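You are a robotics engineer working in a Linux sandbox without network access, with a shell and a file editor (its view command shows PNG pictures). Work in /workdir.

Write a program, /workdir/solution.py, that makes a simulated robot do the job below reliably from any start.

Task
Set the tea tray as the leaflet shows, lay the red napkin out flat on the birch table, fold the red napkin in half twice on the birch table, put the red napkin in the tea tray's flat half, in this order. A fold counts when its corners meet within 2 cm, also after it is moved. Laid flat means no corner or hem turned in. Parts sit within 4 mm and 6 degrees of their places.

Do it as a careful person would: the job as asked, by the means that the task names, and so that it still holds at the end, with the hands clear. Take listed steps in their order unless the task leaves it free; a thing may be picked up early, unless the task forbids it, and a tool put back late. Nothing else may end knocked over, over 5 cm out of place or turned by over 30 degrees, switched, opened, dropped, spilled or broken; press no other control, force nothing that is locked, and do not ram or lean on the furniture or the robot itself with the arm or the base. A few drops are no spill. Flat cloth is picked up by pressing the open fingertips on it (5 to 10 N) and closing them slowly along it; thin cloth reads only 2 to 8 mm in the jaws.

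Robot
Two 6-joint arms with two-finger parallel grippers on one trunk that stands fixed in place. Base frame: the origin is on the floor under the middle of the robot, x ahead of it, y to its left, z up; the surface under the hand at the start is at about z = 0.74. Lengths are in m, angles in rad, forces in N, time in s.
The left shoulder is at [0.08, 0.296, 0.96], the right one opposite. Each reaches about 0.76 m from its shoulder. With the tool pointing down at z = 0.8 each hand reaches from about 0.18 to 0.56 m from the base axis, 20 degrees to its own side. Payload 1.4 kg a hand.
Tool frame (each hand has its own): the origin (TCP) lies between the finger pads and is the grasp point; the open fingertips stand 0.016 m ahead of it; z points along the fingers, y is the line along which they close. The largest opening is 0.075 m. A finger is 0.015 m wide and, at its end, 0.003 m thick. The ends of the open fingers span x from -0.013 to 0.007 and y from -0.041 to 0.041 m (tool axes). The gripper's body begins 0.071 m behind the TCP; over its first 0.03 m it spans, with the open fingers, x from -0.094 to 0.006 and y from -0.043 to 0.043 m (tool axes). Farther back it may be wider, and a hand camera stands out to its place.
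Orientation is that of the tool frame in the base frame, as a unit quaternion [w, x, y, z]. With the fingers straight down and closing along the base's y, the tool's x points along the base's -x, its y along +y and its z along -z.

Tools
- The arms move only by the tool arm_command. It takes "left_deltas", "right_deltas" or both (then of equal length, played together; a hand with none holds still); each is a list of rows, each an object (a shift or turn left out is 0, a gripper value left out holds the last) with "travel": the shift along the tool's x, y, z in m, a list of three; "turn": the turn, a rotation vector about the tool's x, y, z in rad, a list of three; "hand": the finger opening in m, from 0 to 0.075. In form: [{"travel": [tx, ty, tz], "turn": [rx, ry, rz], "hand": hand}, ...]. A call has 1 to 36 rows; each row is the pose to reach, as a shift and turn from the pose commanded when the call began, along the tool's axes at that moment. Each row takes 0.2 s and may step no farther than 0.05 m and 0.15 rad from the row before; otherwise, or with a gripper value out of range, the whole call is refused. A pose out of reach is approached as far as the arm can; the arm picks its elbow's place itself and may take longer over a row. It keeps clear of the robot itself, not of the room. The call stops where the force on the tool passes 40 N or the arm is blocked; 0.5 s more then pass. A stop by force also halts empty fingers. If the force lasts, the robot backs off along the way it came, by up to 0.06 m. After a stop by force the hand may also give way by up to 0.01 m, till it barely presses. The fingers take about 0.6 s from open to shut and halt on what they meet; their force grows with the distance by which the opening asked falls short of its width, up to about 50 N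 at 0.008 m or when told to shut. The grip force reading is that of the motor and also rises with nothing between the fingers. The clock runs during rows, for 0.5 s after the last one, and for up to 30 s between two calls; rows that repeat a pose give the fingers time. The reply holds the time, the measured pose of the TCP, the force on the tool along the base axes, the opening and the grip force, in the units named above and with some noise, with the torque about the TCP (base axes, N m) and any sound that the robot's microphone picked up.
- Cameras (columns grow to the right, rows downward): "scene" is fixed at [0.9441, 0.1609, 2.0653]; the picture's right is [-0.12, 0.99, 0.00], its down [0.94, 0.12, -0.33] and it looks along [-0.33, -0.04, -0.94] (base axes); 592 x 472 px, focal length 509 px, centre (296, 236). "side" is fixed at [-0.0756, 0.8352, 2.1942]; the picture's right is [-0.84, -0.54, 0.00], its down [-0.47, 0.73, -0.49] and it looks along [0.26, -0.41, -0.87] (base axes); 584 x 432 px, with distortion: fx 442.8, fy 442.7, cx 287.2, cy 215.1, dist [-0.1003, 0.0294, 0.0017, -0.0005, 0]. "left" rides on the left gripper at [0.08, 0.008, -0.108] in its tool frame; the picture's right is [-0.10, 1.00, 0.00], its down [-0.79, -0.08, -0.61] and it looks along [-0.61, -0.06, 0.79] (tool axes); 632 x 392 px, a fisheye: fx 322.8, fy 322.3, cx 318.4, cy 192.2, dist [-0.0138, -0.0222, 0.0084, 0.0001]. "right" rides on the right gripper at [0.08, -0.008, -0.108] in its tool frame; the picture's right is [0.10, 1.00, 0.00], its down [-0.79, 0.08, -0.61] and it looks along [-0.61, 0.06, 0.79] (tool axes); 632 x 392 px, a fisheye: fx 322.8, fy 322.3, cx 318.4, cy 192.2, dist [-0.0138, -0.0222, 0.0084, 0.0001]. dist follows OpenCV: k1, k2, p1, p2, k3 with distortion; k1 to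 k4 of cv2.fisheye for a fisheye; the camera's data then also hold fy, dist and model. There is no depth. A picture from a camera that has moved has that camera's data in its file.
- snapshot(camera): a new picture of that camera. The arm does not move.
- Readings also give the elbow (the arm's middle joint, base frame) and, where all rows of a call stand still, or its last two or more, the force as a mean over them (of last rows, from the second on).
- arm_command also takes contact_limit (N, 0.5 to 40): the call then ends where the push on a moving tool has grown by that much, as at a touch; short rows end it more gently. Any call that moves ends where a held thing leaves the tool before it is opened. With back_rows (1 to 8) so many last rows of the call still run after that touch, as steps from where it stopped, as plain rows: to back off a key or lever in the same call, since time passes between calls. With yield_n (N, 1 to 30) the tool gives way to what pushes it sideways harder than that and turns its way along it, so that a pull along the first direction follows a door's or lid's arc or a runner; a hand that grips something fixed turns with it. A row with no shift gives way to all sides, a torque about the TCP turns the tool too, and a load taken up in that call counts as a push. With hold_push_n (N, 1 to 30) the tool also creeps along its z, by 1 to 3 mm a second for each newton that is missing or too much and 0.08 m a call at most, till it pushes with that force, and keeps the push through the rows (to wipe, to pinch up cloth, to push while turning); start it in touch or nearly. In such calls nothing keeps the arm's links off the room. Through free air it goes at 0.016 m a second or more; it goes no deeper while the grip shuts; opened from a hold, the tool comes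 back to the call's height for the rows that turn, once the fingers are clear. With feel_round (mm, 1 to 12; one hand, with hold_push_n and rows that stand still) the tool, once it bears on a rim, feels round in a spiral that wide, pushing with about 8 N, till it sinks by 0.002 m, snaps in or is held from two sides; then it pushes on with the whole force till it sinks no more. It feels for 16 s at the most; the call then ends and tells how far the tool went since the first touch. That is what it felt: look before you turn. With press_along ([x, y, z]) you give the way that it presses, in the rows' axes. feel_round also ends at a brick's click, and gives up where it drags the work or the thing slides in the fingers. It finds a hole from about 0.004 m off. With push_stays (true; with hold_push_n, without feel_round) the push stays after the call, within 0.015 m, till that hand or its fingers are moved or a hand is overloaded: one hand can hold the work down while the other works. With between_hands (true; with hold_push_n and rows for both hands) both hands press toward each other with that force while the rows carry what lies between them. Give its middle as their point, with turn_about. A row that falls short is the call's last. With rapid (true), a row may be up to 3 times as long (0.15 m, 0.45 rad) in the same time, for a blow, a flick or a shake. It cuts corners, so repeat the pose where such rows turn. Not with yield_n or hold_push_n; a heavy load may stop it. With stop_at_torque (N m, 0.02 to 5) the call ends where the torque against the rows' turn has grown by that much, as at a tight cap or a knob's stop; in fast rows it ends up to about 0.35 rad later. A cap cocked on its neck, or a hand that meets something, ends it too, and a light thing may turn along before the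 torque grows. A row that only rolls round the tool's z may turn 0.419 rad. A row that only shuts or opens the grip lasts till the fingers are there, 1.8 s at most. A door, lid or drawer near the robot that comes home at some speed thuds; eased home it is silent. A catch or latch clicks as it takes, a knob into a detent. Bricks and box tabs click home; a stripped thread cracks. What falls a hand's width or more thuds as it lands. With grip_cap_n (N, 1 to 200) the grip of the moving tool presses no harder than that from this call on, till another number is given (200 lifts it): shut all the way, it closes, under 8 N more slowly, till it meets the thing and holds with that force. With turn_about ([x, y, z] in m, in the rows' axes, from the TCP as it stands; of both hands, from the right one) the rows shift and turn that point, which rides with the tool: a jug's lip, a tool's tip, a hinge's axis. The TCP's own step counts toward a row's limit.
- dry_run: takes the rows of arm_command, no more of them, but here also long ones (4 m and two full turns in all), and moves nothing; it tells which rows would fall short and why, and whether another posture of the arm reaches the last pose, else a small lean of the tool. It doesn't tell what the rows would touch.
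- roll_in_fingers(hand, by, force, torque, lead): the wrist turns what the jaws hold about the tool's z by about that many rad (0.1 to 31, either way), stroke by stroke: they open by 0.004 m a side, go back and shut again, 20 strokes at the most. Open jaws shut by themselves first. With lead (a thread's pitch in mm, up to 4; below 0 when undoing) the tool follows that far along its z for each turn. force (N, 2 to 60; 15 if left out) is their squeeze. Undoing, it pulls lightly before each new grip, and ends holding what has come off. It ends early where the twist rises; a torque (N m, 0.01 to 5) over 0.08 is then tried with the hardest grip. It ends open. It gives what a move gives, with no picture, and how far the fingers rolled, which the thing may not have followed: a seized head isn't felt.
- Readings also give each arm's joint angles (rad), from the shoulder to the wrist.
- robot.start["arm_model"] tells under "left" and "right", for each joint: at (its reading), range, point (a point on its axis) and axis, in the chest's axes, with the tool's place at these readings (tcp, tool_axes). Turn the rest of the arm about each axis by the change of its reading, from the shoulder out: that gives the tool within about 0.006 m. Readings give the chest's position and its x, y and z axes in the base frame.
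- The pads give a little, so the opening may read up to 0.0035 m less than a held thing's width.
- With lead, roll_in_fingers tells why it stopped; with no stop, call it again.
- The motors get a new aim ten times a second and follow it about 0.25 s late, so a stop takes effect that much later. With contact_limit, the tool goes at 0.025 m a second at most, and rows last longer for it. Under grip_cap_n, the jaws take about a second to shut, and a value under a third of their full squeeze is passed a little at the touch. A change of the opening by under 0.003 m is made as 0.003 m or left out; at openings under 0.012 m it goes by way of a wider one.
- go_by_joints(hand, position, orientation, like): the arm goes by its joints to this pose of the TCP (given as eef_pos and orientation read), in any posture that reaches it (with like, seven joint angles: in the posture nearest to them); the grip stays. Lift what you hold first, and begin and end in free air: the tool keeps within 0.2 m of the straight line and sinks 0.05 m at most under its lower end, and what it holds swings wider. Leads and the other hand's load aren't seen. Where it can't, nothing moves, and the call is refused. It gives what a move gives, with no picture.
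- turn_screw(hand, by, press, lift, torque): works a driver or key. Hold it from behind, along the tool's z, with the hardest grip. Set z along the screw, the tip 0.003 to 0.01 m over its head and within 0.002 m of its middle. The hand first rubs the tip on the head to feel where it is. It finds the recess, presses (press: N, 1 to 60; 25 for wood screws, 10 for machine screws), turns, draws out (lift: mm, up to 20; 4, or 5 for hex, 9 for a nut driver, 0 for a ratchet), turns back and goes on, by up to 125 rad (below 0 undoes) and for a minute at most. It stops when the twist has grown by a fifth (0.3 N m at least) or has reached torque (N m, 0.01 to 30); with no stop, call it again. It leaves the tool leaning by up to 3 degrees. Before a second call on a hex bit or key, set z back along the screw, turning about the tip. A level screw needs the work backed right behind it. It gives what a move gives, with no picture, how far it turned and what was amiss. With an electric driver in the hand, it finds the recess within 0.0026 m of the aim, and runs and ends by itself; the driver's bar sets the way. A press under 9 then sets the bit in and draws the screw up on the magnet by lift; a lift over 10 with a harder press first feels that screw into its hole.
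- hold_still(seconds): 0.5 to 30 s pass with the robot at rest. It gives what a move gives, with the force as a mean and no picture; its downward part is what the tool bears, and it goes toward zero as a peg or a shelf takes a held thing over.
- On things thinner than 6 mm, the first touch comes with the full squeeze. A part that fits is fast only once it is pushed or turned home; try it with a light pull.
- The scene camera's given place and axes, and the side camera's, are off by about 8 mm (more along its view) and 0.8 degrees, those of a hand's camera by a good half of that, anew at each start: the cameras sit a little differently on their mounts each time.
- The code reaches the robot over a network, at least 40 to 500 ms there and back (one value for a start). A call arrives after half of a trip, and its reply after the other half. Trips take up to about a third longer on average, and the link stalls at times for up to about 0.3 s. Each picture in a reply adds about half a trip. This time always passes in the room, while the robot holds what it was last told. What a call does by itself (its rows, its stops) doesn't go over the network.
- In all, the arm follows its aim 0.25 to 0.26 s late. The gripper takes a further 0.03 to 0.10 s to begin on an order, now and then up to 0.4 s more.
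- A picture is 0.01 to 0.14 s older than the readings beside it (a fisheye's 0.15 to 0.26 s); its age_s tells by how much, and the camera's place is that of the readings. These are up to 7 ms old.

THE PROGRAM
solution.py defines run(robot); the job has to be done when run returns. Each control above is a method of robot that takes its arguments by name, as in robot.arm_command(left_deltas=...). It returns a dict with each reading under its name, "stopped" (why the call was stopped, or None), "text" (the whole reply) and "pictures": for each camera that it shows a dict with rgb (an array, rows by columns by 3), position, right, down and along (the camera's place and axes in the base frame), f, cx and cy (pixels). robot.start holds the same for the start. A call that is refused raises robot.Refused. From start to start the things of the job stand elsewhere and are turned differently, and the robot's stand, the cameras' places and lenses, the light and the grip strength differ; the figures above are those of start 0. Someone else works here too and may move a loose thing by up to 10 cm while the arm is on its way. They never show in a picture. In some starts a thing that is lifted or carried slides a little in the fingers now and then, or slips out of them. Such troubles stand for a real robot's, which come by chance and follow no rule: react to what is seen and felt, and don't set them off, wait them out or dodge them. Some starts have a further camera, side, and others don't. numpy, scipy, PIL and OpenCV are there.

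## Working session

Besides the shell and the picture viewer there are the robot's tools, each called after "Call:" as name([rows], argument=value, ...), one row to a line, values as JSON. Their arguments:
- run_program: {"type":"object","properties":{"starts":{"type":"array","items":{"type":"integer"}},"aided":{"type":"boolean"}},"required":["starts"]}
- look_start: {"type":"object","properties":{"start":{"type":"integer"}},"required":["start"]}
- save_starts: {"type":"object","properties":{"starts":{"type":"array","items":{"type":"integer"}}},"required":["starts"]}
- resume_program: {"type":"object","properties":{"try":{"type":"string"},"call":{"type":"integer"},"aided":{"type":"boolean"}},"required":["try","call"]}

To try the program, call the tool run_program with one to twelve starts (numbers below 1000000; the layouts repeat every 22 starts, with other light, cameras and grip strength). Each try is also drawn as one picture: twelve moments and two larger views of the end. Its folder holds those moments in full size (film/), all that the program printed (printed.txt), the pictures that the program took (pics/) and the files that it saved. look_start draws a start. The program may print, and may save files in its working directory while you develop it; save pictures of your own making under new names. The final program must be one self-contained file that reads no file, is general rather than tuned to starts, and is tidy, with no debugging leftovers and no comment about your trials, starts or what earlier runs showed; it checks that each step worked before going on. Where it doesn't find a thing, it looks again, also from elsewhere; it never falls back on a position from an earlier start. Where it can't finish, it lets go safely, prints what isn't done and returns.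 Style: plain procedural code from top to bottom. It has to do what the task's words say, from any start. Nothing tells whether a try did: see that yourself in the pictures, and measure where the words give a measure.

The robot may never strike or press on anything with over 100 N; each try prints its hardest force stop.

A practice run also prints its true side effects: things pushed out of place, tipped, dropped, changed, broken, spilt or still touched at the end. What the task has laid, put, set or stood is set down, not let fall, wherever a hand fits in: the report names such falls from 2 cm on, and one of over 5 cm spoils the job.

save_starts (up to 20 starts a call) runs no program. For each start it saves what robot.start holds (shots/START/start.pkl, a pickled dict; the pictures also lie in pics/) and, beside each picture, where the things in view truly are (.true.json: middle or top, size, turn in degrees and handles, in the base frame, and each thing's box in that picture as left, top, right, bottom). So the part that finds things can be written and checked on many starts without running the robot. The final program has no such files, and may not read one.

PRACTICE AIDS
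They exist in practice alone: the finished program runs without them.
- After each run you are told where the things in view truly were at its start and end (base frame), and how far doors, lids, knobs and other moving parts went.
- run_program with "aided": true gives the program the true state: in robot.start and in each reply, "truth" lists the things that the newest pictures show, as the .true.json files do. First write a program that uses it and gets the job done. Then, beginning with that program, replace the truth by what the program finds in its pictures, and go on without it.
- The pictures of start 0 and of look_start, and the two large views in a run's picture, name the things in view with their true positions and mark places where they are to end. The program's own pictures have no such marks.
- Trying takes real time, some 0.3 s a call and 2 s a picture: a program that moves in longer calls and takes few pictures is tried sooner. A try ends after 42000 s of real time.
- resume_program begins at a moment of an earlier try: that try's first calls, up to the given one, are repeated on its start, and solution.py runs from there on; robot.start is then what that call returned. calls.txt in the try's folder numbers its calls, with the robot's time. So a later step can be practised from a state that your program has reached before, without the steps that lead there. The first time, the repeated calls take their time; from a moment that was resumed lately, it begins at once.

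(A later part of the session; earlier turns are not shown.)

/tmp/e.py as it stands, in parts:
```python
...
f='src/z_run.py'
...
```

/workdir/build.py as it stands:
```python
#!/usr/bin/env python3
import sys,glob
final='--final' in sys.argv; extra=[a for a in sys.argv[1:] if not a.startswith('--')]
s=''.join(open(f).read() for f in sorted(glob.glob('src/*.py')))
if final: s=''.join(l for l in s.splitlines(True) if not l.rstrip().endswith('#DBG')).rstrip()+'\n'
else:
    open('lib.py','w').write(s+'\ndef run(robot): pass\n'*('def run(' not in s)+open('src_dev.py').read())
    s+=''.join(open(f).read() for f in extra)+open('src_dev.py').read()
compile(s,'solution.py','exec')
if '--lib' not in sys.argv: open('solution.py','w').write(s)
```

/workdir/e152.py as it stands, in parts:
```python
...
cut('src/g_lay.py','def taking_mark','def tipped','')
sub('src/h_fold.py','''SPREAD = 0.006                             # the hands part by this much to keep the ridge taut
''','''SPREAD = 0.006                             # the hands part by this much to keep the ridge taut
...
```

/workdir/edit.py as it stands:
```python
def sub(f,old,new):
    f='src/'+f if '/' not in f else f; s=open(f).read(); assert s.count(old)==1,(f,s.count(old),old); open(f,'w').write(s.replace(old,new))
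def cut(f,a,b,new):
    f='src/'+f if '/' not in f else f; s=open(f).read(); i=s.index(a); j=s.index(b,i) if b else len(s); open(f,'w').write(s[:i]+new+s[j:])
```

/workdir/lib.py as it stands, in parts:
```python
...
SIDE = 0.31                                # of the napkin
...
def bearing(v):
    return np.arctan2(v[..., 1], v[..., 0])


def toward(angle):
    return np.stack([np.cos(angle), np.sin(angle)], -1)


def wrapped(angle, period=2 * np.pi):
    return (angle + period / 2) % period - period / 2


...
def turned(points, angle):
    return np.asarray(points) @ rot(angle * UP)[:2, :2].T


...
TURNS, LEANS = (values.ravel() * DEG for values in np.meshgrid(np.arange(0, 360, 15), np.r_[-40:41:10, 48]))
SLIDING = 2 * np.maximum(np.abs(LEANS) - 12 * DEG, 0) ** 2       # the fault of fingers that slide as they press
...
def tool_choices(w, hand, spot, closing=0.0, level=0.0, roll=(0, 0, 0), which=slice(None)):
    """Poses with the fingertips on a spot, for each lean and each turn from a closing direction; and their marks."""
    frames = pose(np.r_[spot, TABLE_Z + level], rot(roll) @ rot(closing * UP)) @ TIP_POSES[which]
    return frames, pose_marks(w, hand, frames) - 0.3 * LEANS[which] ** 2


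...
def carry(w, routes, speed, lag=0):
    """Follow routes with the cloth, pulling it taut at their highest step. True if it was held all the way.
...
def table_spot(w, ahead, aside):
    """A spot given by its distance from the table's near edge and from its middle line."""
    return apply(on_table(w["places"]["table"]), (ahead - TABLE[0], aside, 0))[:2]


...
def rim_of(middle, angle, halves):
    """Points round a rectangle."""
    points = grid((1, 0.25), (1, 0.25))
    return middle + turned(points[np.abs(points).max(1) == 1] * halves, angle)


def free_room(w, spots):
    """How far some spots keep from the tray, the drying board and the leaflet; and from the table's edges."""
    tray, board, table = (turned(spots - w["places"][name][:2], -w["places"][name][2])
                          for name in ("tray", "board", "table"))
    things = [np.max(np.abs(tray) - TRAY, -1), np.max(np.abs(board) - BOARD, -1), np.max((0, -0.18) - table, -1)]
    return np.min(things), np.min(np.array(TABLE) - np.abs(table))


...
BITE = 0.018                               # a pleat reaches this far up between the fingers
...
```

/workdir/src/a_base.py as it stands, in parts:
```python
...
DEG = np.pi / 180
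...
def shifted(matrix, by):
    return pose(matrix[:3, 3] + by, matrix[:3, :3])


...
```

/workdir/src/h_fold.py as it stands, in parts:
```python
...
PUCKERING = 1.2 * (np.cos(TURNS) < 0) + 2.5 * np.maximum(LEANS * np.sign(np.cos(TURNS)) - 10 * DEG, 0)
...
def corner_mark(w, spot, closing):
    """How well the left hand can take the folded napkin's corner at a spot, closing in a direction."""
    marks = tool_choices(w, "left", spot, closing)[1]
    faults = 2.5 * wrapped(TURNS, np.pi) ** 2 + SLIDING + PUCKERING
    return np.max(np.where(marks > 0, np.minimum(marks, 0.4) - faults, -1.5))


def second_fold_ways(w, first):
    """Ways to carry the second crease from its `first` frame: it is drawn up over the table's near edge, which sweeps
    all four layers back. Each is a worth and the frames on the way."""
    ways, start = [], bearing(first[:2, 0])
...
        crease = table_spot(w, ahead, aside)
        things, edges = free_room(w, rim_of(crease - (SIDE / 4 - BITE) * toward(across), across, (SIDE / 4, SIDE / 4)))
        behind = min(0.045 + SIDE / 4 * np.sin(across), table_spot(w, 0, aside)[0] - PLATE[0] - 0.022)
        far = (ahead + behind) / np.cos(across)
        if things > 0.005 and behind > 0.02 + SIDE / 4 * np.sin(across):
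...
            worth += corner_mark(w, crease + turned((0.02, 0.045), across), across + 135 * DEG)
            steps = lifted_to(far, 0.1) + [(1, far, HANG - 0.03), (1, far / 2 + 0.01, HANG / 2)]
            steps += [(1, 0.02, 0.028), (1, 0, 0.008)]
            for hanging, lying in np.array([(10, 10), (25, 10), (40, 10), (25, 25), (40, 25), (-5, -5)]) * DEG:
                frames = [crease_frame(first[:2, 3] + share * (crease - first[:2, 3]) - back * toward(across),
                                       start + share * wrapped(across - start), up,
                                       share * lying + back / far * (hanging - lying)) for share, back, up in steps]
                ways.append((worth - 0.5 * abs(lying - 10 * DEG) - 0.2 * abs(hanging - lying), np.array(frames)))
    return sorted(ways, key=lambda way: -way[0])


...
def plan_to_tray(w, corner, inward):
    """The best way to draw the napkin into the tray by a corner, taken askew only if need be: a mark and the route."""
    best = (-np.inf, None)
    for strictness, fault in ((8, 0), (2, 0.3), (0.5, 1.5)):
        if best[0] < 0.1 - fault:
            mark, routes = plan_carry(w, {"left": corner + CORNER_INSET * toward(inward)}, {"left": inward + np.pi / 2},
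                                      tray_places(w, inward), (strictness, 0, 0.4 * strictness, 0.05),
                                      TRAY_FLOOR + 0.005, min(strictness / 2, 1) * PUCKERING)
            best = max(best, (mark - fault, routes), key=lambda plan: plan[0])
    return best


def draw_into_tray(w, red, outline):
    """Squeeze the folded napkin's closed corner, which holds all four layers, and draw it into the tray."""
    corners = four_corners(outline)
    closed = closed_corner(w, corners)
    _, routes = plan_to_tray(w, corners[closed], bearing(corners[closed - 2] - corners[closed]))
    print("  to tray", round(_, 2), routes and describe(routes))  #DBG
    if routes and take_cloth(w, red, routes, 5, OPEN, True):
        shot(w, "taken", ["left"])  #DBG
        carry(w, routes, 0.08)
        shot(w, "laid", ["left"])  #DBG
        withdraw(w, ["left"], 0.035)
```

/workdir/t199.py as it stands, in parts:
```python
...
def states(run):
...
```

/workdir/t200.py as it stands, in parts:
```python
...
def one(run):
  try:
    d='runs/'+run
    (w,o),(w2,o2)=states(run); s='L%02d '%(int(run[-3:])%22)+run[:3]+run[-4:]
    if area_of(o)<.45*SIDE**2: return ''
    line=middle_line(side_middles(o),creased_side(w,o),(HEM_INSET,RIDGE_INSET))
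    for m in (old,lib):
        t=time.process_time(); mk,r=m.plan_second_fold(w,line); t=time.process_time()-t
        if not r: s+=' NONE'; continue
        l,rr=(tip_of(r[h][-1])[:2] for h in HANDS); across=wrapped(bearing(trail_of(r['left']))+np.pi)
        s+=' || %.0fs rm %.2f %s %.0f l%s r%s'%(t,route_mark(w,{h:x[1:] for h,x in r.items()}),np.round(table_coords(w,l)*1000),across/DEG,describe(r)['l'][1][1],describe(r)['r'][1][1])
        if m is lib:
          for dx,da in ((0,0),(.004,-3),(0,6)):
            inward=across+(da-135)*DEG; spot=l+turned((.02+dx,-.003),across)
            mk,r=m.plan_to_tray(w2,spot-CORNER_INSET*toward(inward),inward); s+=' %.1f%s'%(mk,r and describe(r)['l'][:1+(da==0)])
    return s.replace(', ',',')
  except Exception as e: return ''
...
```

```bash
cd /workdir; cat > e153.py <<'E'
from edit import sub,cut
sub('src/h_fold.py','''    return np.max(np.where(marks > 0, np.minimum(marks, 0.4) - faults, -1.5))''','''    return np.max(np.where(marks > 0, np.minimum(marks, 0.4) - np.minimum(faults, 1.6), -2.5))''')
sub('src/h_fold.py','''if things > 0.005 and behind''','''if things > 0 and behind''')
sub('src/h_fold.py','''worth = 2 * aside - 2.5 * across - 20 * max(0, 0.002 - edges) - 5 * max(0, 0.04 - things)''','''worth = 2 * aside - ahead - 2.5 * across - 15 * max(0, 0.002 - edges) - 3 * max(0, 0.052 - things)''')
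sub('src/h_fold.py','for strictness, fault in ((8, 0), (2, 0.3), (0.5, 1.5)):','for strictness, care, fault in ((8, 1, 0), (2, 1, 0.3), (0.5, 0.1, 1.5)):')
sub('src/h_fold.py','min(strictness / 2, 1) * PUCKERING','care * PUCKERING')
E
python3 e153.py; ./build.py --lib; time python3 t200.py | cut -c1-12,50-
```

```text
L00 145t462  || 1s rm 0.34 [ 150. -164.] 0 l41 r24 0.3[(45,10),(48,37)] 0.3[(42,10)] 0.3[(51,10)]
L00 149t528  || 0s rm 0.73 [ 150. -163.] 0 l41 r24 0.3[(45,10),(49,37)] 0.3[(42,10)] 0.3[(51,10)]
L01 145t463  || 1s rm 0.79 [ 151. -118.] 0 l41 r24 -0.2[(30,20),(30,40)] -0.2[(27,20)] -0.2[(66,10)]
L01 148t507  || 1s rm 0.44 [ 151. -149.] 0 l49 r16 -0.3[(75,20),(77,27)] -0.5[(72,30)] -0.4[(81,30)]
L01 149t529  || 1s rm 0.80 [ 151. -118.] 0 l41 r24 -0.2[(30,20),(30,37)] -0.2[(27,20)] -0.2[(66,10)]
L02 145t464  || 2s rm 0.00 [ 151. -163.] 0 l45 r16 0.3[(45,10),(47,37)] 0.3[(42,10)] 0.3[(51,10)]
L02 149t530  || 1s rm 0.78 [ 152. -163.] 0 l41 r24 0.3[(45,10),(47,37)] 0.3[(42,10)] 0.3[(51,10)]
L03 145t465  || 0s rm 0.80 [ 150. -163.] 0 l41 r24 0.3[(45,10),(44,37)] 0.3[(42,10)] 0.3[(51,10)]
L03 149t531  || 0s rm 0.71 [ 150. -164.] 0 l41 r24 0.3[(45,10),(44,37)] 0.3[(42,10)] 0.3[(51,10)]
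L04 145t466  || 1s rm 0.69 [ 136. -118.] 0 l45 r20 -0.4[(75,10),(61,40)] -0.4[(72,20)] -0.4[(81,0)]
L04 149t532  || 1s rm 0.69 [ 136. -119.] 0 l41 r24 -0.4[(75,10),(61,40)] -0.4[(72,20)] -0.4[(81,0)]
L05 145t467  || 1s rm 0.72 [ 135. -119.] 0 l41 r24 -0.3[(30,20),(14,39)] -0.3[(27,20)] -0.1[(66,20)]
L05 149t533  || 1s rm 0.64 [ 135. -119.] 0 l45 r20 -0.2[(45,20),(44,42)] -0.2[(42,20)] 0.0[(66,10)]
L06 145t468  || 2s rm 0.18 [ 136. -147.] 0 l49 r12 0.3[(45,10),(44,37)] 0.3[(42,10)] 0.3[(51,10)]
L06 149t534  || 1s rm 0.79 [ 150. -163.] 0 l41 r24 -0.3[(30,20),(13,39)] -0.3[(27,20)] -0.2[(66,10)]
L07 144t447 2 || 2s rm 0.13 [ 121. -163.] 0 l49 r12 -2.0[(0,40),(23,42)] -2.0[(-3,40)] -2.2[(6,40)]
L07 145t469 4 || 1s rm 0.63 [ 121. -120.] 0 l41 r24 -1.9[(0,30),(23,42)] -1.9[(-3,30)] -1.0[(81,30)]
L08 145t470  || 2s rm 0.27 [ 135. -119.] 0 l45 r19 0.0[(60,10),(60,32)] -0.2[(57,10)] 0.0[(66,0)]
L08 148t514  || 1s rm 0.24 [ 136. -118.] 0 l49 r16 0.0[(60,0),(61,32)] -0.1[(57,10)] 0.0[(66,0)]
L08 149t536  || 1s rm 0.77 [ 135. -118.] 0 l41 r24 0.0[(60,0),(61,32)] -0.0[(57,10)] 0.0[(66,0)]
L09 145t471  || 2s rm 0.17 [ 152. -163.] 0 l41 r20 0.3[(45,10),(45,37)] 0.3[(42,10)] 0.3[(51,10)]
L10 145t472  || 2s rm 0.17 [ 151. -164.] 0 l41 r20 0.3[(45,10),(45,37)] 0.3[(42,10)] 0.3[(51,10)]
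L10 148t516  || 2s rm 0.24 [ 151. -164.] 0 l36 r24 0.3[(45,10),(45,37)] 0.3[(42,10)] 0.3[(51,10)]
L11 145t473  || 1s rm 0.72 [ 150. -119.] 0 l41 r24 -0.8[(75,20),(53,40)] -1.4[(12,30)] -0.4[(81,20)]
L11 148t495  || 1s rm 0.68 [ 150. -120.] 0 l41 r24 -0.7[(75,20),(53,40)] -1.3[(12,30)] -0.4[(81,20)]
L11 149t517  || 1s rm 0.82 [ 150. -118.] 0 l41 r24 -0.8[(75,20),(53,40)] -1.4[(12,30)] -0.4[(81,20)]
L13 148t497  || 1s rm 0.66 [ 136. -163.] 0 l45 r20 0.2[(45,10),(45,37)] 0.2[(42,10)] 0.2[(51,10)]
L13 149t519  || 1s rm 0.69 [ 151. -164.] 0 l41 r24 -0.0[(60,0),(62,40)] -0.2[(57,10)] -0.0[(66,0)]
L17 148t501  || 2s rm 0.23 [ 151. -176.] 0 l49 r12 0.3[(45,10),(43,37)] 0.3[(42,10)] 0.3[(51,10)]
L17 149t523  || 1s rm 0.35 [ 151. -164.] 0 l41 r24 0.3[(45,10),(43,37)] 0.3[(42,10)] 0.3[(51,10)]
L18 149t524  || 1s rm 0.24 [ 151. -164.] 0 l36 r24 0.3[(45,10),(45,37)] 0.3[(42,10)] 0.3[(51,10)]
L19 148t503  || 1s rm 0.84 [ 150. -147.] 0 l41 r24 0.2[(45,10),(45,37)] 0.2[(42,10)] 0.2[(51,10)]
L21 148t505  || 1s rm 0.76 [ 150. -164.] 0 l41 r24 0.2[(45,10),(45,37)] 0.2[(42,10)] 0.2[(51,10)]
real	0m33.765s
user	1m5.072s
sys	0m0.155s
```

```bash
cd /workdir; cat > e154.py <<'E'
from edit import sub,cut
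sub('src/h_fold.py','np.minimum(marks, 0.4) - np.minimum(faults, 1.6), -2.5))','np.minimum(marks, 0.4) - faults, -2.5))')
sub('src/h_fold.py','''def draw_into_tray(w, red, outline):''','''def stop_short(w, route, inward):
    """The route, made to end sooner if it takes the corner askew: the napkin then runs ahead toward the far rim."""
    askew = np.clip(wrapped(bearing(route[0][:2, 1]) - inward - np.pi / 2, np.pi), 0, 30 * DEG)
    short = 0.04 * askew * np.r_[toward(w["places"]["tray"][2] - 160 * DEG), 0]
    return route[:3] + [shifted(step, short) for step in route[3:]]


def draw_into_tray(w, red, outline):''')
sub('src/h_fold.py','''        carry(w, routes, 0.08)
''','''        carry(w, {"left": stop_short(w, routes["left"], inward)}, 0.08)
''')
sub('src/h_fold.py','''    _, routes = plan_to_tray(w, corners[closed], bearing(corners[closed - 2] - corners[closed]))
''','''    inward = bearing(corners[closed - 2] - corners[closed])
    _, routes = plan_to_tray(w, corners[closed], inward)
''')
E
python3 e154.py; ./build.py --lib; grep -n "def wrapped" -A3 src/a_base.py
sed -i "s/s+=' %.1f%s'%(mk,r and describe(r)\['l'\]\[:1+(da==0)\])/s+=' %.1f%s'%(mk,r and describe(r)['l'][:1+(da==0)]); s+=r and 'm%.2f>%.2f'%(route_mark(w2,{'left':r['left'][1:]}),route_mark(w2,{'left':stop_short(w2,r['left'],inward)[1:]})) or ''/" t200.py;  time python3 t200.py | cut -c1-12,50- | grep -E "^L(01|04|05|06|07|08|11|13|00)"
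```

```text
L00 145t462  || 1s rm 0.34 [ 150. -164.] 0 l41 r24 0.3[(45,10),(48,37)]m0.98>0.98 0.3[(42,10)]m0.98>0.98 0.3[(51,10)]m0.98>0.98
L00 149t528  || 0s rm 0.73 [ 150. -163.] 0 l41 r24 0.3[(45,10),(49,37)]m0.94>0.94 0.3[(42,10)]m0.94>0.94 0.3[(51,10)]m0.94>0.94
L01 145t463  || 1s rm 0.79 [ 151. -118.] 0 l41 r24 -0.2[(30,20),(30,40)]m1.00>1.00 -0.2[(27,20)]m1.00>1.00 -0.2[(66,10)]m1.00>1.00
L01 148t507  || 1s rm 0.44 [ 151. -149.] 0 l49 r16 -0.3[(75,20),(77,27)]m1.00>1.00 -0.5[(72,30)]m0.99>1.00 -0.4[(81,30)]m1.00>1.00
L01 149t529  || 1s rm 0.80 [ 151. -118.] 0 l41 r24 -0.2[(30,20),(30,37)]m1.00>1.00 -0.2[(27,20)]m1.00>1.00 -0.2[(66,10)]m1.00>1.00
L04 145t466  || 1s rm 0.69 [ 136. -118.] 0 l45 r20 -0.4[(75,10),(61,40)]m0.98>0.98 -0.4[(72,20)]m0.98>0.98 -0.4[(81,0)]m0.98>0.98
L04 149t532  || 1s rm 0.69 [ 136. -119.] 0 l41 r24 -0.4[(75,10),(61,40)]m0.98>0.98 -0.4[(72,20)]m0.98>0.98 -0.4[(81,0)]m0.98>0.98
L05 145t467  || 1s rm 0.72 [ 135. -119.] 0 l41 r24 -0.3[(30,20),(14,39)]m1.00>1.00 -0.3[(27,20)]m1.00>1.00 -0.1[(66,20)]m0.94>1.00
L05 149t533  || 1s rm 0.64 [ 135. -119.] 0 l45 r20 -0.2[(45,20),(44,42)]m0.82>0.82 -0.2[(42,20)]m0.82>0.82 0.0[(66,10)]m0.97>1.00
L06 145t468  || 2s rm 0.18 [ 136. -147.] 0 l49 r12 0.3[(45,10),(44,37)]m1.00>1.00 0.3[(42,10)]m1.00>1.00 0.3[(51,10)]m1.00>1.00
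L06 149t534  || 1s rm 0.79 [ 150. -163.] 0 l41 r24 -0.3[(30,20),(13,39)]m1.00>1.00 -0.3[(27,20)]m1.00>1.00 -0.2[(66,10)]m1.00>1.00
L07 144t447 2 || 1s rm 0.13 [ 121. -163.] 0 l49 r12 -2.0[(0,40),(23,42)]m0.91>0.91 -2.0[(-3,40)]m0.91>0.91 -2.2[(6,40)]m0.91>0.91
L07 145t469 4 || 1s rm 0.63 [ 121. -120.] 0 l41 r24 -1.9[(0,30),(23,42)]m0.91>0.91 -1.9[(-3,30)]m0.91>0.91 -1.0[(81,30)]m0.55>0.55
L08 145t470  || 2s rm 0.27 [ 135. -119.] 0 l45 r19 0.0[(60,10),(60,32)]m0.98>0.98 -0.2[(57,10)]m1.00>1.00 0.0[(66,0)]m1.00>1.00
L08 148t514  || 1s rm 0.24 [ 136. -118.] 0 l49 r16 0.0[(60,0),(61,32)]m1.00>1.00 -0.1[(57,10)]m1.00>1.00 0.0[(66,0)]m0.99>0.99
L08 149t536  || 1s rm 0.77 [ 135. -118.] 0 l41 r24 0.0[(60,0),(61,32)]m1.00>1.00 -0.0[(57,10)]m1.00>1.00 0.0[(66,0)]m1.00>1.00
L11 145t473  || 1s rm 0.72 [ 150. -119.] 0 l41 r24 -0.8[(75,20),(53,40)]m0.98>0.98 -1.4[(12,30)]m0.94>0.94 -0.4[(81,20)]m1.00>1.00
L11 148t495  || 1s rm 0.68 [ 150. -120.] 0 l41 r24 -0.7[(75,20),(53,40)]m0.98>0.98 -1.3[(12,30)]m1.00>1.00 -0.4[(81,20)]m1.00>1.00
L11 149t517  || 1s rm 0.82 [ 150. -118.] 0 l41 r24 -0.8[(75,20),(53,40)]m0.98>0.98 -1.4[(12,30)]m0.92>0.92 -0.4[(81,20)]m0.98>0.98
L13 148t497  || 1s rm 0.66 [ 136. -163.] 0 l45 r20 0.2[(45,10),(45,37)]m1.00>1.00 0.2[(42,10)]m1.00>1.00 0.2[(51,10)]m1.00>1.00
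L13 149t519  || 1s rm 0.69 [ 151. -164.] 0 l41 r24 -0.0[(60,0),(62,40)]m0.98>0.98 -0.2[(57,10)]m0.98>0.98 -0.0[(66,0)]m0.98>0.98
real	0m31.643s
user	1m1.655s
sys	0m0.109s
```

```bash
cd /workdir; sed -i 's/ahead - 2.5 \* across/ahead - 1.5 * across/' src/h_fold.py; ./build.py --lib; time python3 t200.py | cut -c1-12,50- | grep -E "^L(01|04|05|06|07|08|11|13|00)| 15 l"
```

```text
L00 145t462  || 1s rm 0.34 [ 150. -164.] 0 l41 r24 0.3[(45,10),(48,37)]m0.98>0.98 0.3[(42,10)]m0.98>0.98 0.3[(51,10)]m0.98>0.98
L00 149t528  || 0s rm 0.73 [ 150. -163.] 0 l41 r24 0.3[(45,10),(49,37)]m0.94>0.94 0.3[(42,10)]m0.94>0.94 0.3[(51,10)]m0.94>0.94
L01 145t463  || 1s rm 0.79 [ 151. -118.] 0 l41 r24 -0.2[(30,20),(30,40)]m1.00>1.00 -0.2[(27,20)]m1.00>1.00 -0.2[(66,10)]m1.00>1.00
L01 148t507  || 1s rm 0.44 [ 151. -149.] 0 l49 r16 -0.3[(75,20),(77,27)]m1.00>1.00 -0.5[(72,30)]m0.99>1.00 -0.4[(81,30)]m1.00>1.00
L01 149t529  || 1s rm 0.80 [ 151. -118.] 0 l41 r24 -0.2[(30,20),(30,37)]m1.00>1.00 -0.2[(27,20)]m1.00>1.00 -0.2[(66,10)]m1.00>1.00
L04 145t466  || 1s rm 0.69 [ 136. -118.] 0 l45 r20 -0.4[(75,10),(61,40)]m0.98>0.98 -0.4[(72,20)]m0.98>0.98 -0.4[(81,0)]m0.98>0.98
L04 149t532  || 1s rm 0.69 [ 136. -119.] 0 l41 r24 -0.4[(75,10),(61,40)]m0.98>0.98 -0.4[(72,20)]m0.98>0.98 -0.4[(81,0)]m0.98>0.98
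L05 145t467  || 1s rm 0.72 [ 135. -119.] 0 l41 r24 -0.3[(30,20),(14,39)]m1.00>1.00 -0.3[(27,20)]m1.00>1.00 -0.1[(66,20)]m0.94>1.00
L05 149t533  || 1s rm 0.64 [ 135. -119.] 0 l45 r20 -0.2[(45,20),(44,42)]m0.82>0.82 -0.2[(42,20)]m0.82>0.82 0.0[(66,10)]m0.97>1.00
L06 145t468  || 2s rm 0.18 [ 136. -147.] 0 l49 r12 0.3[(45,10),(44,37)]m1.00>1.00 0.3[(42,10)]m1.00>1.00 0.3[(51,10)]m1.00>1.00
L06 149t534  || 1s rm 0.79 [ 150. -163.] 0 l41 r24 -0.3[(30,20),(13,39)]m1.00>1.00 -0.3[(27,20)]m1.00>1.00 -0.2[(66,10)]m1.00>1.00
L07 144t447 2 || 1s rm 0.13 [ 121. -163.] 0 l49 r12 -2.0[(0,40),(23,42)]m0.91>0.91 -2.0[(-3,40)]m0.91>0.91 -2.2[(6,40)]m0.91>0.91
L07 145t469 4 || 1s rm 0.63 [ 121. -120.] 0 l41 r24 -1.9[(0,30),(23,42)]m0.91>0.91 -1.9[(-3,30)]m0.91>0.91 -1.0[(81,30)]m0.55>0.55
L08 145t470  || 2s rm 0.27 [ 135. -119.] 0 l45 r19 0.0[(60,10),(60,32)]m0.98>0.98 -0.2[(57,10)]m1.00>1.00 0.0[(66,0)]m1.00>1.00
L08 148t514  || 1s rm 0.24 [ 136. -118.] 0 l49 r16 0.0[(60,0),(61,32)]m1.00>1.00 -0.1[(57,10)]m1.00>1.00 0.0[(66,0)]m0.99>0.99
L08 149t536  || 1s rm 0.77 [ 135. -118.] 0 l41 r24 0.0[(60,0),(61,32)]m1.00>1.00 -0.0[(57,10)]m1.00>1.00 0.0[(66,0)]m1.00>1.00
L11 145t473  || 1s rm 0.72 [ 150. -119.] 0 l41 r24 -0.8[(75,20),(53,40)]m0.98>0.98 -1.4[(12,30)]m0.94>0.94 -0.4[(81,20)]m1.00>1.00
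L11 148t495  || 1s rm 0.68 [ 150. -120.] 0 l41 r24 -0.7[(75,20),(53,40)]m0.98>0.98 -1.3[(12,30)]m1.00>1.00 -0.4[(81,20)]m1.00>1.00
L11 149t517  || 1s rm 0.82 [ 150. -118.] 0 l41 r24 -0.8[(75,20),(53,40)]m0.98>0.98 -1.4[(12,30)]m0.92>0.92 -0.4[(81,20)]m0.98>0.98
L13 148t497  || 1s rm 0.66 [ 136. -163.] 0 l45 r20 0.2[(45,10),(45,37)]m1.00>1.00 0.2[(42,10)]m1.00>1.00 0.2[(51,10)]m1.00>1.00
L13 149t519  || 1s rm 0.69 [ 151. -164.] 0 l41 r24 -0.0[(60,0),(62,40)]m0.98>0.98 -0.2[(57,10)]m0.98>0.98 -0.0[(66,0)]m0.98>0.98
real	0m34.026s
user	1m5.978s
sys	0m0.184s
```

```bash
cd /workdir; cat > t201.py <<'E'
from t199 import *
(w,o),(w2,o2)=states('145_start469')
for across in (0,7.5,15,30):
  for ahead in (.12,.135,.15):
    s=''
    for aside in (-.21,-.195,-.18,-.165):
        a=across*DEG; crease=table_spot(w,ahead,aside); things,edges=free_room(w, rim_of(crease - (SIDE / 4 - BITE) * toward(a), a, (SIDE / 4, SIDE / 4)))
        spot=crease+turned((.02,.045),a); m=tool_choices(w,'left',spot,a+135*DEG)[1]; f=np.where(m>0,np.minimum(m,.4)-2.5*wrapped(TURNS,np.pi)**2-SLIDING-PUCKERING,-2.5); k=f.argmax()
        s+=' | t%.3f e%.3f %.2f (%d,%d)'%(things,edges,f[k],round(TURNS[k]/DEG),round(LEANS[k]/DEG))
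    print(across,ahead,s)
E
python3 t201.py
```

```text
0 0.12  | t0.052 e-0.018 -0.79 (330,-30) | t0.037 e-0.018 -2.00 (150,40) | t0.022 e-0.018 -1.96 (150,40) | t0.007 e-0.018 -0.35 (345,-30)
0 0.135  | t0.052 e-0.003 -2.50 (0,-40) | t0.037 e-0.003 -2.27 (150,48) | t0.022 e-0.003 -1.96 (150,40) | t0.007 e-0.003 -1.96 (150,40)
0 0.15  | t0.052 e0.012 -2.50 (0,-40) | t0.037 e0.012 -2.48 (150,48) | t0.022 e0.012 -2.27 (150,48) | t0.007 e0.012 -1.96 (150,40)
7.5 0.12  | t0.051 e-0.025 -2.50 (0,-40) | t0.036 e-0.025 -0.73 (330,-30) | t0.021 e-0.025 -0.48 (330,-30) | t0.006 e-0.025 -0.32 (330,-20)
7.5 0.135  | t0.051 e-0.010 -2.50 (0,-40) | t0.036 e-0.010 -1.08 (330,-40) | t0.021 e-0.010 -0.50 (330,-30) | t0.009 e-0.010 -0.38 (330,-20)
7.5 0.15  | t0.051 e0.005 -2.50 (0,-40) | t0.036 e0.005 -2.50 (0,-40) | t0.024 e0.005 -1.04 (330,-40) | t0.011 e0.005 -0.48 (330,-30)
15 0.12  | t0.051 e-0.032 -1.52 (315,-30) | t0.036 e-0.032 -1.66 (30,30) | t0.021 e-0.032 -1.36 (30,30) | t0.006 e-0.032 -0.43 (330,-20)
15 0.135  | t0.051 e-0.017 -1.72 (315,-30) | t0.036 e-0.017 -2.07 (30,40) | t0.021 e-0.017 -2.07 (30,40) | t0.010 e-0.017 -0.77 (330,-30)
15 0.15  | t0.051 e-0.002 -2.50 (0,-40) | t0.036 e-0.002 -2.46 (30,40) | t0.025 e-0.002 -2.07 (30,40) | t0.011 e-0.002 -2.07 (30,40)
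30 0.12  | t0.054 e-0.037 -1.00 (15,30) | t0.039 e-0.037 -0.84 (15,30) | t0.024 e-0.037 -0.84 (15,30) | t0.009 e-0.037 -0.47 (15,20)
30 0.135  | t0.054 e-0.022 -1.36 (30,30) | t0.039 e-0.022 -1.36 (30,30) | t0.024 e-0.022 -0.84 (15,30) | t0.009 e-0.022 -0.84 (15,30)
30 0.15  | t0.054 e-0.007 -1.69 (15,40) | t0.039 e-0.007 -1.54 (30,30) | t0.024 e-0.007 -1.36 (30,30) | t0.009 e-0.007 -1.06 (15,30)
```

```bash
cd /workdir; sed -i 's/across), across + 135 \* DEG)/across), across - 45 * DEG)/; s/ahead - 1.5 \* across/ahead - 2 * across/' src/h_fold.py; ./build.py --lib; time python3 t200.py | cut -c1-12,50- | sed 's/m[01]\.[0-9][0-9]>/m/g'
```

```text
L00 145t462  || 1s rm 0.34 [ 150. -164.] 0 l41 r24 0.3[(45,10),(48,37)]m0.98 0.3[(42,10)]m0.98 0.3[(51,10)]m0.98
L00 149t528  || 1s rm 0.73 [ 150. -163.] 0 l41 r24 0.3[(45,10),(49,37)]m0.94 0.3[(42,10)]m0.94 0.3[(51,10)]m0.94
L01 145t463  || 1s rm 0.79 [ 136. -118.] 0 l41 r24 0.2[(45,10),(45,33)]m1.00 0.1[(42,20)]m1.00 0.3[(51,10)]m1.00
L01 148t507  || 1s rm 0.44 [ 121. -149.] 0 l49 r16 0.1[(60,10),(60,30)]m1.00 -0.2[(42,20)]m1.00 0.1[(66,0)]m1.00
L01 149t529  || 1s rm 0.80 [ 136. -118.] 0 l41 r24 0.2[(45,10),(45,33)]m1.00 0.1[(42,20)]m1.00 0.2[(51,10)]m1.00
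L02 145t464  || 2s rm 0.00 [ 151. -163.] 0 l45 r16 0.3[(45,10),(47,37)]m1.00 0.3[(42,10)]m1.00 0.3[(51,10)]m1.00
L02 149t530  || 1s rm 0.78 [ 152. -163.] 0 l41 r24 0.3[(45,10),(47,37)]m1.00 0.3[(42,10)]m1.00 0.3[(51,10)]m1.00
L03 145t465  || 1s rm 0.80 [ 150. -163.] 0 l41 r24 0.3[(45,10),(44,37)]m1.00 0.3[(42,10)]m1.00 0.3[(51,10)]m1.00
L03 149t531  || 0s rm 0.71 [ 150. -164.] 0 l41 r24 0.3[(45,10),(44,37)]m1.00 0.3[(42,10)]m1.00 0.3[(51,10)]m1.00
L04 145t466  || 1s rm 0.69 [ 121. -118.] 0 l45 r20 -0.0[(45,10),(44,42)]m0.82 -0.1[(42,20)]m0.98 0.0[(51,10)]m0.82
L04 149t532  || 1s rm 0.69 [ 121. -119.] 0 l41 r24 -0.1[(45,10),(44,42)]m0.74 -0.1[(42,20)]m0.98 -0.0[(51,10)]m0.74
L05 145t467  || 1s rm 0.72 [ 135. -119.] 0 l41 r24 -0.3[(30,20),(14,39)]m1.00 -0.3[(27,20)]m1.00 -0.1[(66,20)]m1.00
L05 149t533  || 1s rm 0.64 [ 135. -119.] 0 l45 r20 -0.2[(45,20),(44,42)]m0.82 -0.2[(42,20)]m0.82 0.0[(66,10)]m1.00
L06 145t468  || 1s rm 0.18 [ 136. -147.] 0 l49 r12 0.3[(45,10),(44,37)]m1.00 0.3[(42,10)]m1.00 0.3[(51,10)]m1.00
L06 149t534  || 1s rm 0.79 [ 150. -148.] 0 l41 r24 0.1[(45,20),(44,37)]m1.00 0.1[(42,20)]m1.00 0.0[(66,0)]m1.00
L07 144t447 2 || 1s rm 0.09 [ 109. -150.] 15 l41 r19 -2.0[(15,40),(23,42)]m0.91 -2.0[(12,40)]m0.91 -0.6[(81,30)]m0.55
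L07 145t469 4 || 1s rm 0.63 [ 109. -121.] 15 l41 r24 -0.6[(75,30),(56,42)]m0.55 -1.4[(87,30)]m0.33 -0.5[(81,20)]m0.55
L08 145t470  || 3s rm 0.27 [ 135. -119.] 0 l45 r19 0.0[(60,10),(60,32)]m0.98 -0.2[(57,10)]m1.00 0.0[(66,0)]m1.00
L08 148t514  || 1s rm 0.24 [ 136. -118.] 0 l49 r16 0.0[(60,0),(61,32)]m1.00 -0.1[(57,10)]m1.00 0.0[(66,0)]m0.99
L08 149t536  || 1s rm 0.77 [ 135. -118.] 0 l41 r24 0.0[(60,0),(61,32)]m1.00 -0.0[(57,10)]m1.00 0.0[(66,0)]m1.00
L09 145t471  || 2s rm 0.17 [ 152. -163.] 0 l41 r20 0.3[(45,10),(45,37)]m1.00 0.3[(42,10)]m1.00 0.3[(51,10)]m1.00
L10 145t472  || 2s rm 0.17 [ 151. -164.] 0 l41 r20 0.3[(45,10),(45,37)]m1.00 0.3[(42,10)]m1.00 0.3[(51,10)]m1.00
L10 148t516  || 2s rm 0.24 [ 151. -164.] 0 l36 r24 0.3[(45,10),(45,37)]m1.00 0.3[(42,10)]m1.00 0.3[(51,10)]m1.00
L11 145t473  || 1s rm 0.72 [ 120. -119.] 0 l41 r24 -0.3[(30,20),(37,37)]m1.00 -0.3[(27,20)]m1.00 -0.1[(66,10)]m0.98
L11 148t495  || 1s rm 0.68 [ 120. -120.] 0 l41 r24 -0.3[(45,20),(37,42)]m0.82 -0.3[(27,20)]m1.00 -0.1[(66,10)]m0.98
L11 149t517  || 1s rm 0.74 [ 120. -117.] 0 l45 r20 -0.3[(30,20),(37,37)]m0.98 -0.3[(27,20)]m0.98 -0.1[(66,10)]m0.98
L13 148t497  || 1s rm 0.66 [ 136. -163.] 0 l45 r20 0.2[(45,10),(45,37)]m1.00 0.2[(42,10)]m1.00 0.2[(51,10)]m1.00
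L13 149t519  || 1s rm 0.69 [ 151. -164.] 0 l41 r24 -0.0[(60,0),(62,40)]m0.98 -0.2[(57,10)]m0.98 -0.0[(66,0)]m0.98
L17 148t501  || 2s rm 0.23 [ 151. -176.] 0 l49 r12 0.3[(45,10),(43,37)]m1.00 0.3[(42,10)]m1.00 0.3[(51,10)]m1.00
L17 149t523  || 1s rm 0.35 [ 151. -164.] 0 l41 r24 0.3[(45,10),(43,37)]m1.00 0.3[(42,10)]m1.00 0.3[(51,10)]m1.00
L18 149t524  || 1s rm 0.24 [ 151. -164.] 0 l36 r24 0.3[(45,10),(45,37)]m1.00 0.3[(42,10)]m1.00 0.3[(51,10)]m1.00
L19 148t503  || 1s rm 0.84 [ 150. -147.] 0 l41 r24 0.2[(45,10),(45,37)]m1.00 0.2[(42,10)]m1.00 0.2[(51,10)]m1.00
L21 148t505  || 1s rm 0.76 [ 150. -164.] 0 l41 r24 0.2[(45,10),(45,37)]m1.00 0.2[(42,10)]m1.00 0.2[(51,10)]m1.00
real	0m35.006s
user	1m7.284s
sys	0m0.164s
```

```bash
cd /workdir; ./build.py --lib && ./build.py --final && python3 t189.py; cp solution.py final_v3.py; cp -r src src_bak31; diff final_v2.py final_v3.py
```

```text
unused ['run']
twice []
keys once ['hand', 'deadline']
long [] 120 0
['print("Not done: the " + " and the ".join(doubtful) + " no longer seem to sit right in the tray.")', 'print(f"Stopped: {trouble}. Not done: {\', \'.join(STEPS[w[\'steps done\']:])}.")', 'print(f"The hands could not be taken out of the way: {refusal}")']
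2198,2204d2197
< def taking_mark(w, spots, closing):
<     """How well the hands can pinch the cloth at their spots, closing in a direction."""
<     askew = {hand: (hand in spots) * (8 * wrapped(TURNS, np.pi) ** 2 + SLIDING) for hand in HANDS}
<     which, _, marks = stances(w, spots, {hand: closing for hand in spots}, askew)
<     return np.max(np.where(marks > 0, marks, -np.inf) - np.add.outer(*(askew[hand][which[hand]] for hand in HANDS)) / 2)
< 
< 
2476a2470,2471
> # The fault of grips on the folded napkin's corner that would pucker its top layer.
> PUCKERING = 1.2 * (np.cos(TURNS) < 0) + 2.5 * np.maximum(LEANS * np.sign(np.cos(TURNS)) - 10 * DEG, 0)
2531a2527,2533
> def corner_mark(w, spot, closing):
>     """How well the left hand can take the folded napkin's corner at a spot, closing in a direction."""
>     marks = tool_choices(w, "left", spot, closing)[1]
>     faults = 2.5 * wrapped(TURNS, np.pi) ** 2 + SLIDING + PUCKERING
>     return np.max(np.where(marks > 0, np.minimum(marks, 0.4) - faults, -2.5))
> 
> 
2536c2538
<     for ahead, aside, across in grid((0.03, 0.015), (0.06, 0.03), (15 * DEG, 15 * DEG)) + (0.15, -0.24, 15 * DEG):
---
>     for ahead, aside, across in grid((0.03, 0.015), (0.06, 0.015), (15 * DEG, 15 * DEG)) + (0.15, -0.225, 15 * DEG):
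2541,2544c2543,2545
<         if things > 0.01 and behind > 0.02 + SIDE / 4 * np.sin(across):
<             worth = 2 * aside - across - 10 * max(0, 0.005 - edges) - 5 * max(0, 0.04 - things)
<             corner = crease + turned((0.01, 0.055), across)
<             worth += np.clip(taking_mark(w, {"left": corner}, across + 135 * DEG), -1.5, 0.4)
---
>         if things > 0 and behind > 0.02 + SIDE / 4 * np.sin(across):
>             worth = 2 * aside - ahead - 2 * across - 15 * max(0, 0.002 - edges) - 3 * max(0, 0.052 - things)
>             worth += corner_mark(w, crease + turned((0.02, 0.045), across), across - 45 * DEG)
2776d2776
<     dislikes = 0.3 * (np.cos(TURNS) < 0) + 1.5 * np.maximum(LEANS * np.sign(np.cos(TURNS)) - 10 * DEG, 0)
2778c2778
<     for strictness, fault in ((8, 0), (2, 0.3), (0.5, 1.5)):
---
>     for strictness, care, fault in ((8, 1, 0), (2, 1, 0.3), (0.5, 0.1, 1.5)):
2782c2782
<                                       TRAY_FLOOR + 0.005, min(strictness / 2, 1) * dislikes)
---
>                                       TRAY_FLOOR + 0.005, care * PUCKERING)
2786a2787,2793
> def stop_short(w, route, inward):
>     """The route, made to end sooner if it takes the corner askew: the napkin then runs ahead toward the far rim."""
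>     askew = np.clip(wrapped(bearing(route[0][:2, 1]) - inward - np.pi / 2, np.pi), 0, 30 * DEG)
>     short = 0.04 * askew * np.r_[toward(w["places"]["tray"][2] - 160 * DEG), 0]
>     return route[:3] + [shifted(step, short) for step in route[3:]]
> 
> 
2791c2798,2799
<     _, routes = plan_to_tray(w, corners[closed], bearing(corners[closed - 2] - corners[closed]))
---
>     inward = bearing(corners[closed - 2] - corners[closed])
>     _, routes = plan_to_tray(w, corners[closed], inward)
2793c2801
<         carry(w, routes, 0.08)
---
>         carry(w, {"left": stop_short(w, routes["left"], inward)}, 0.08)
```

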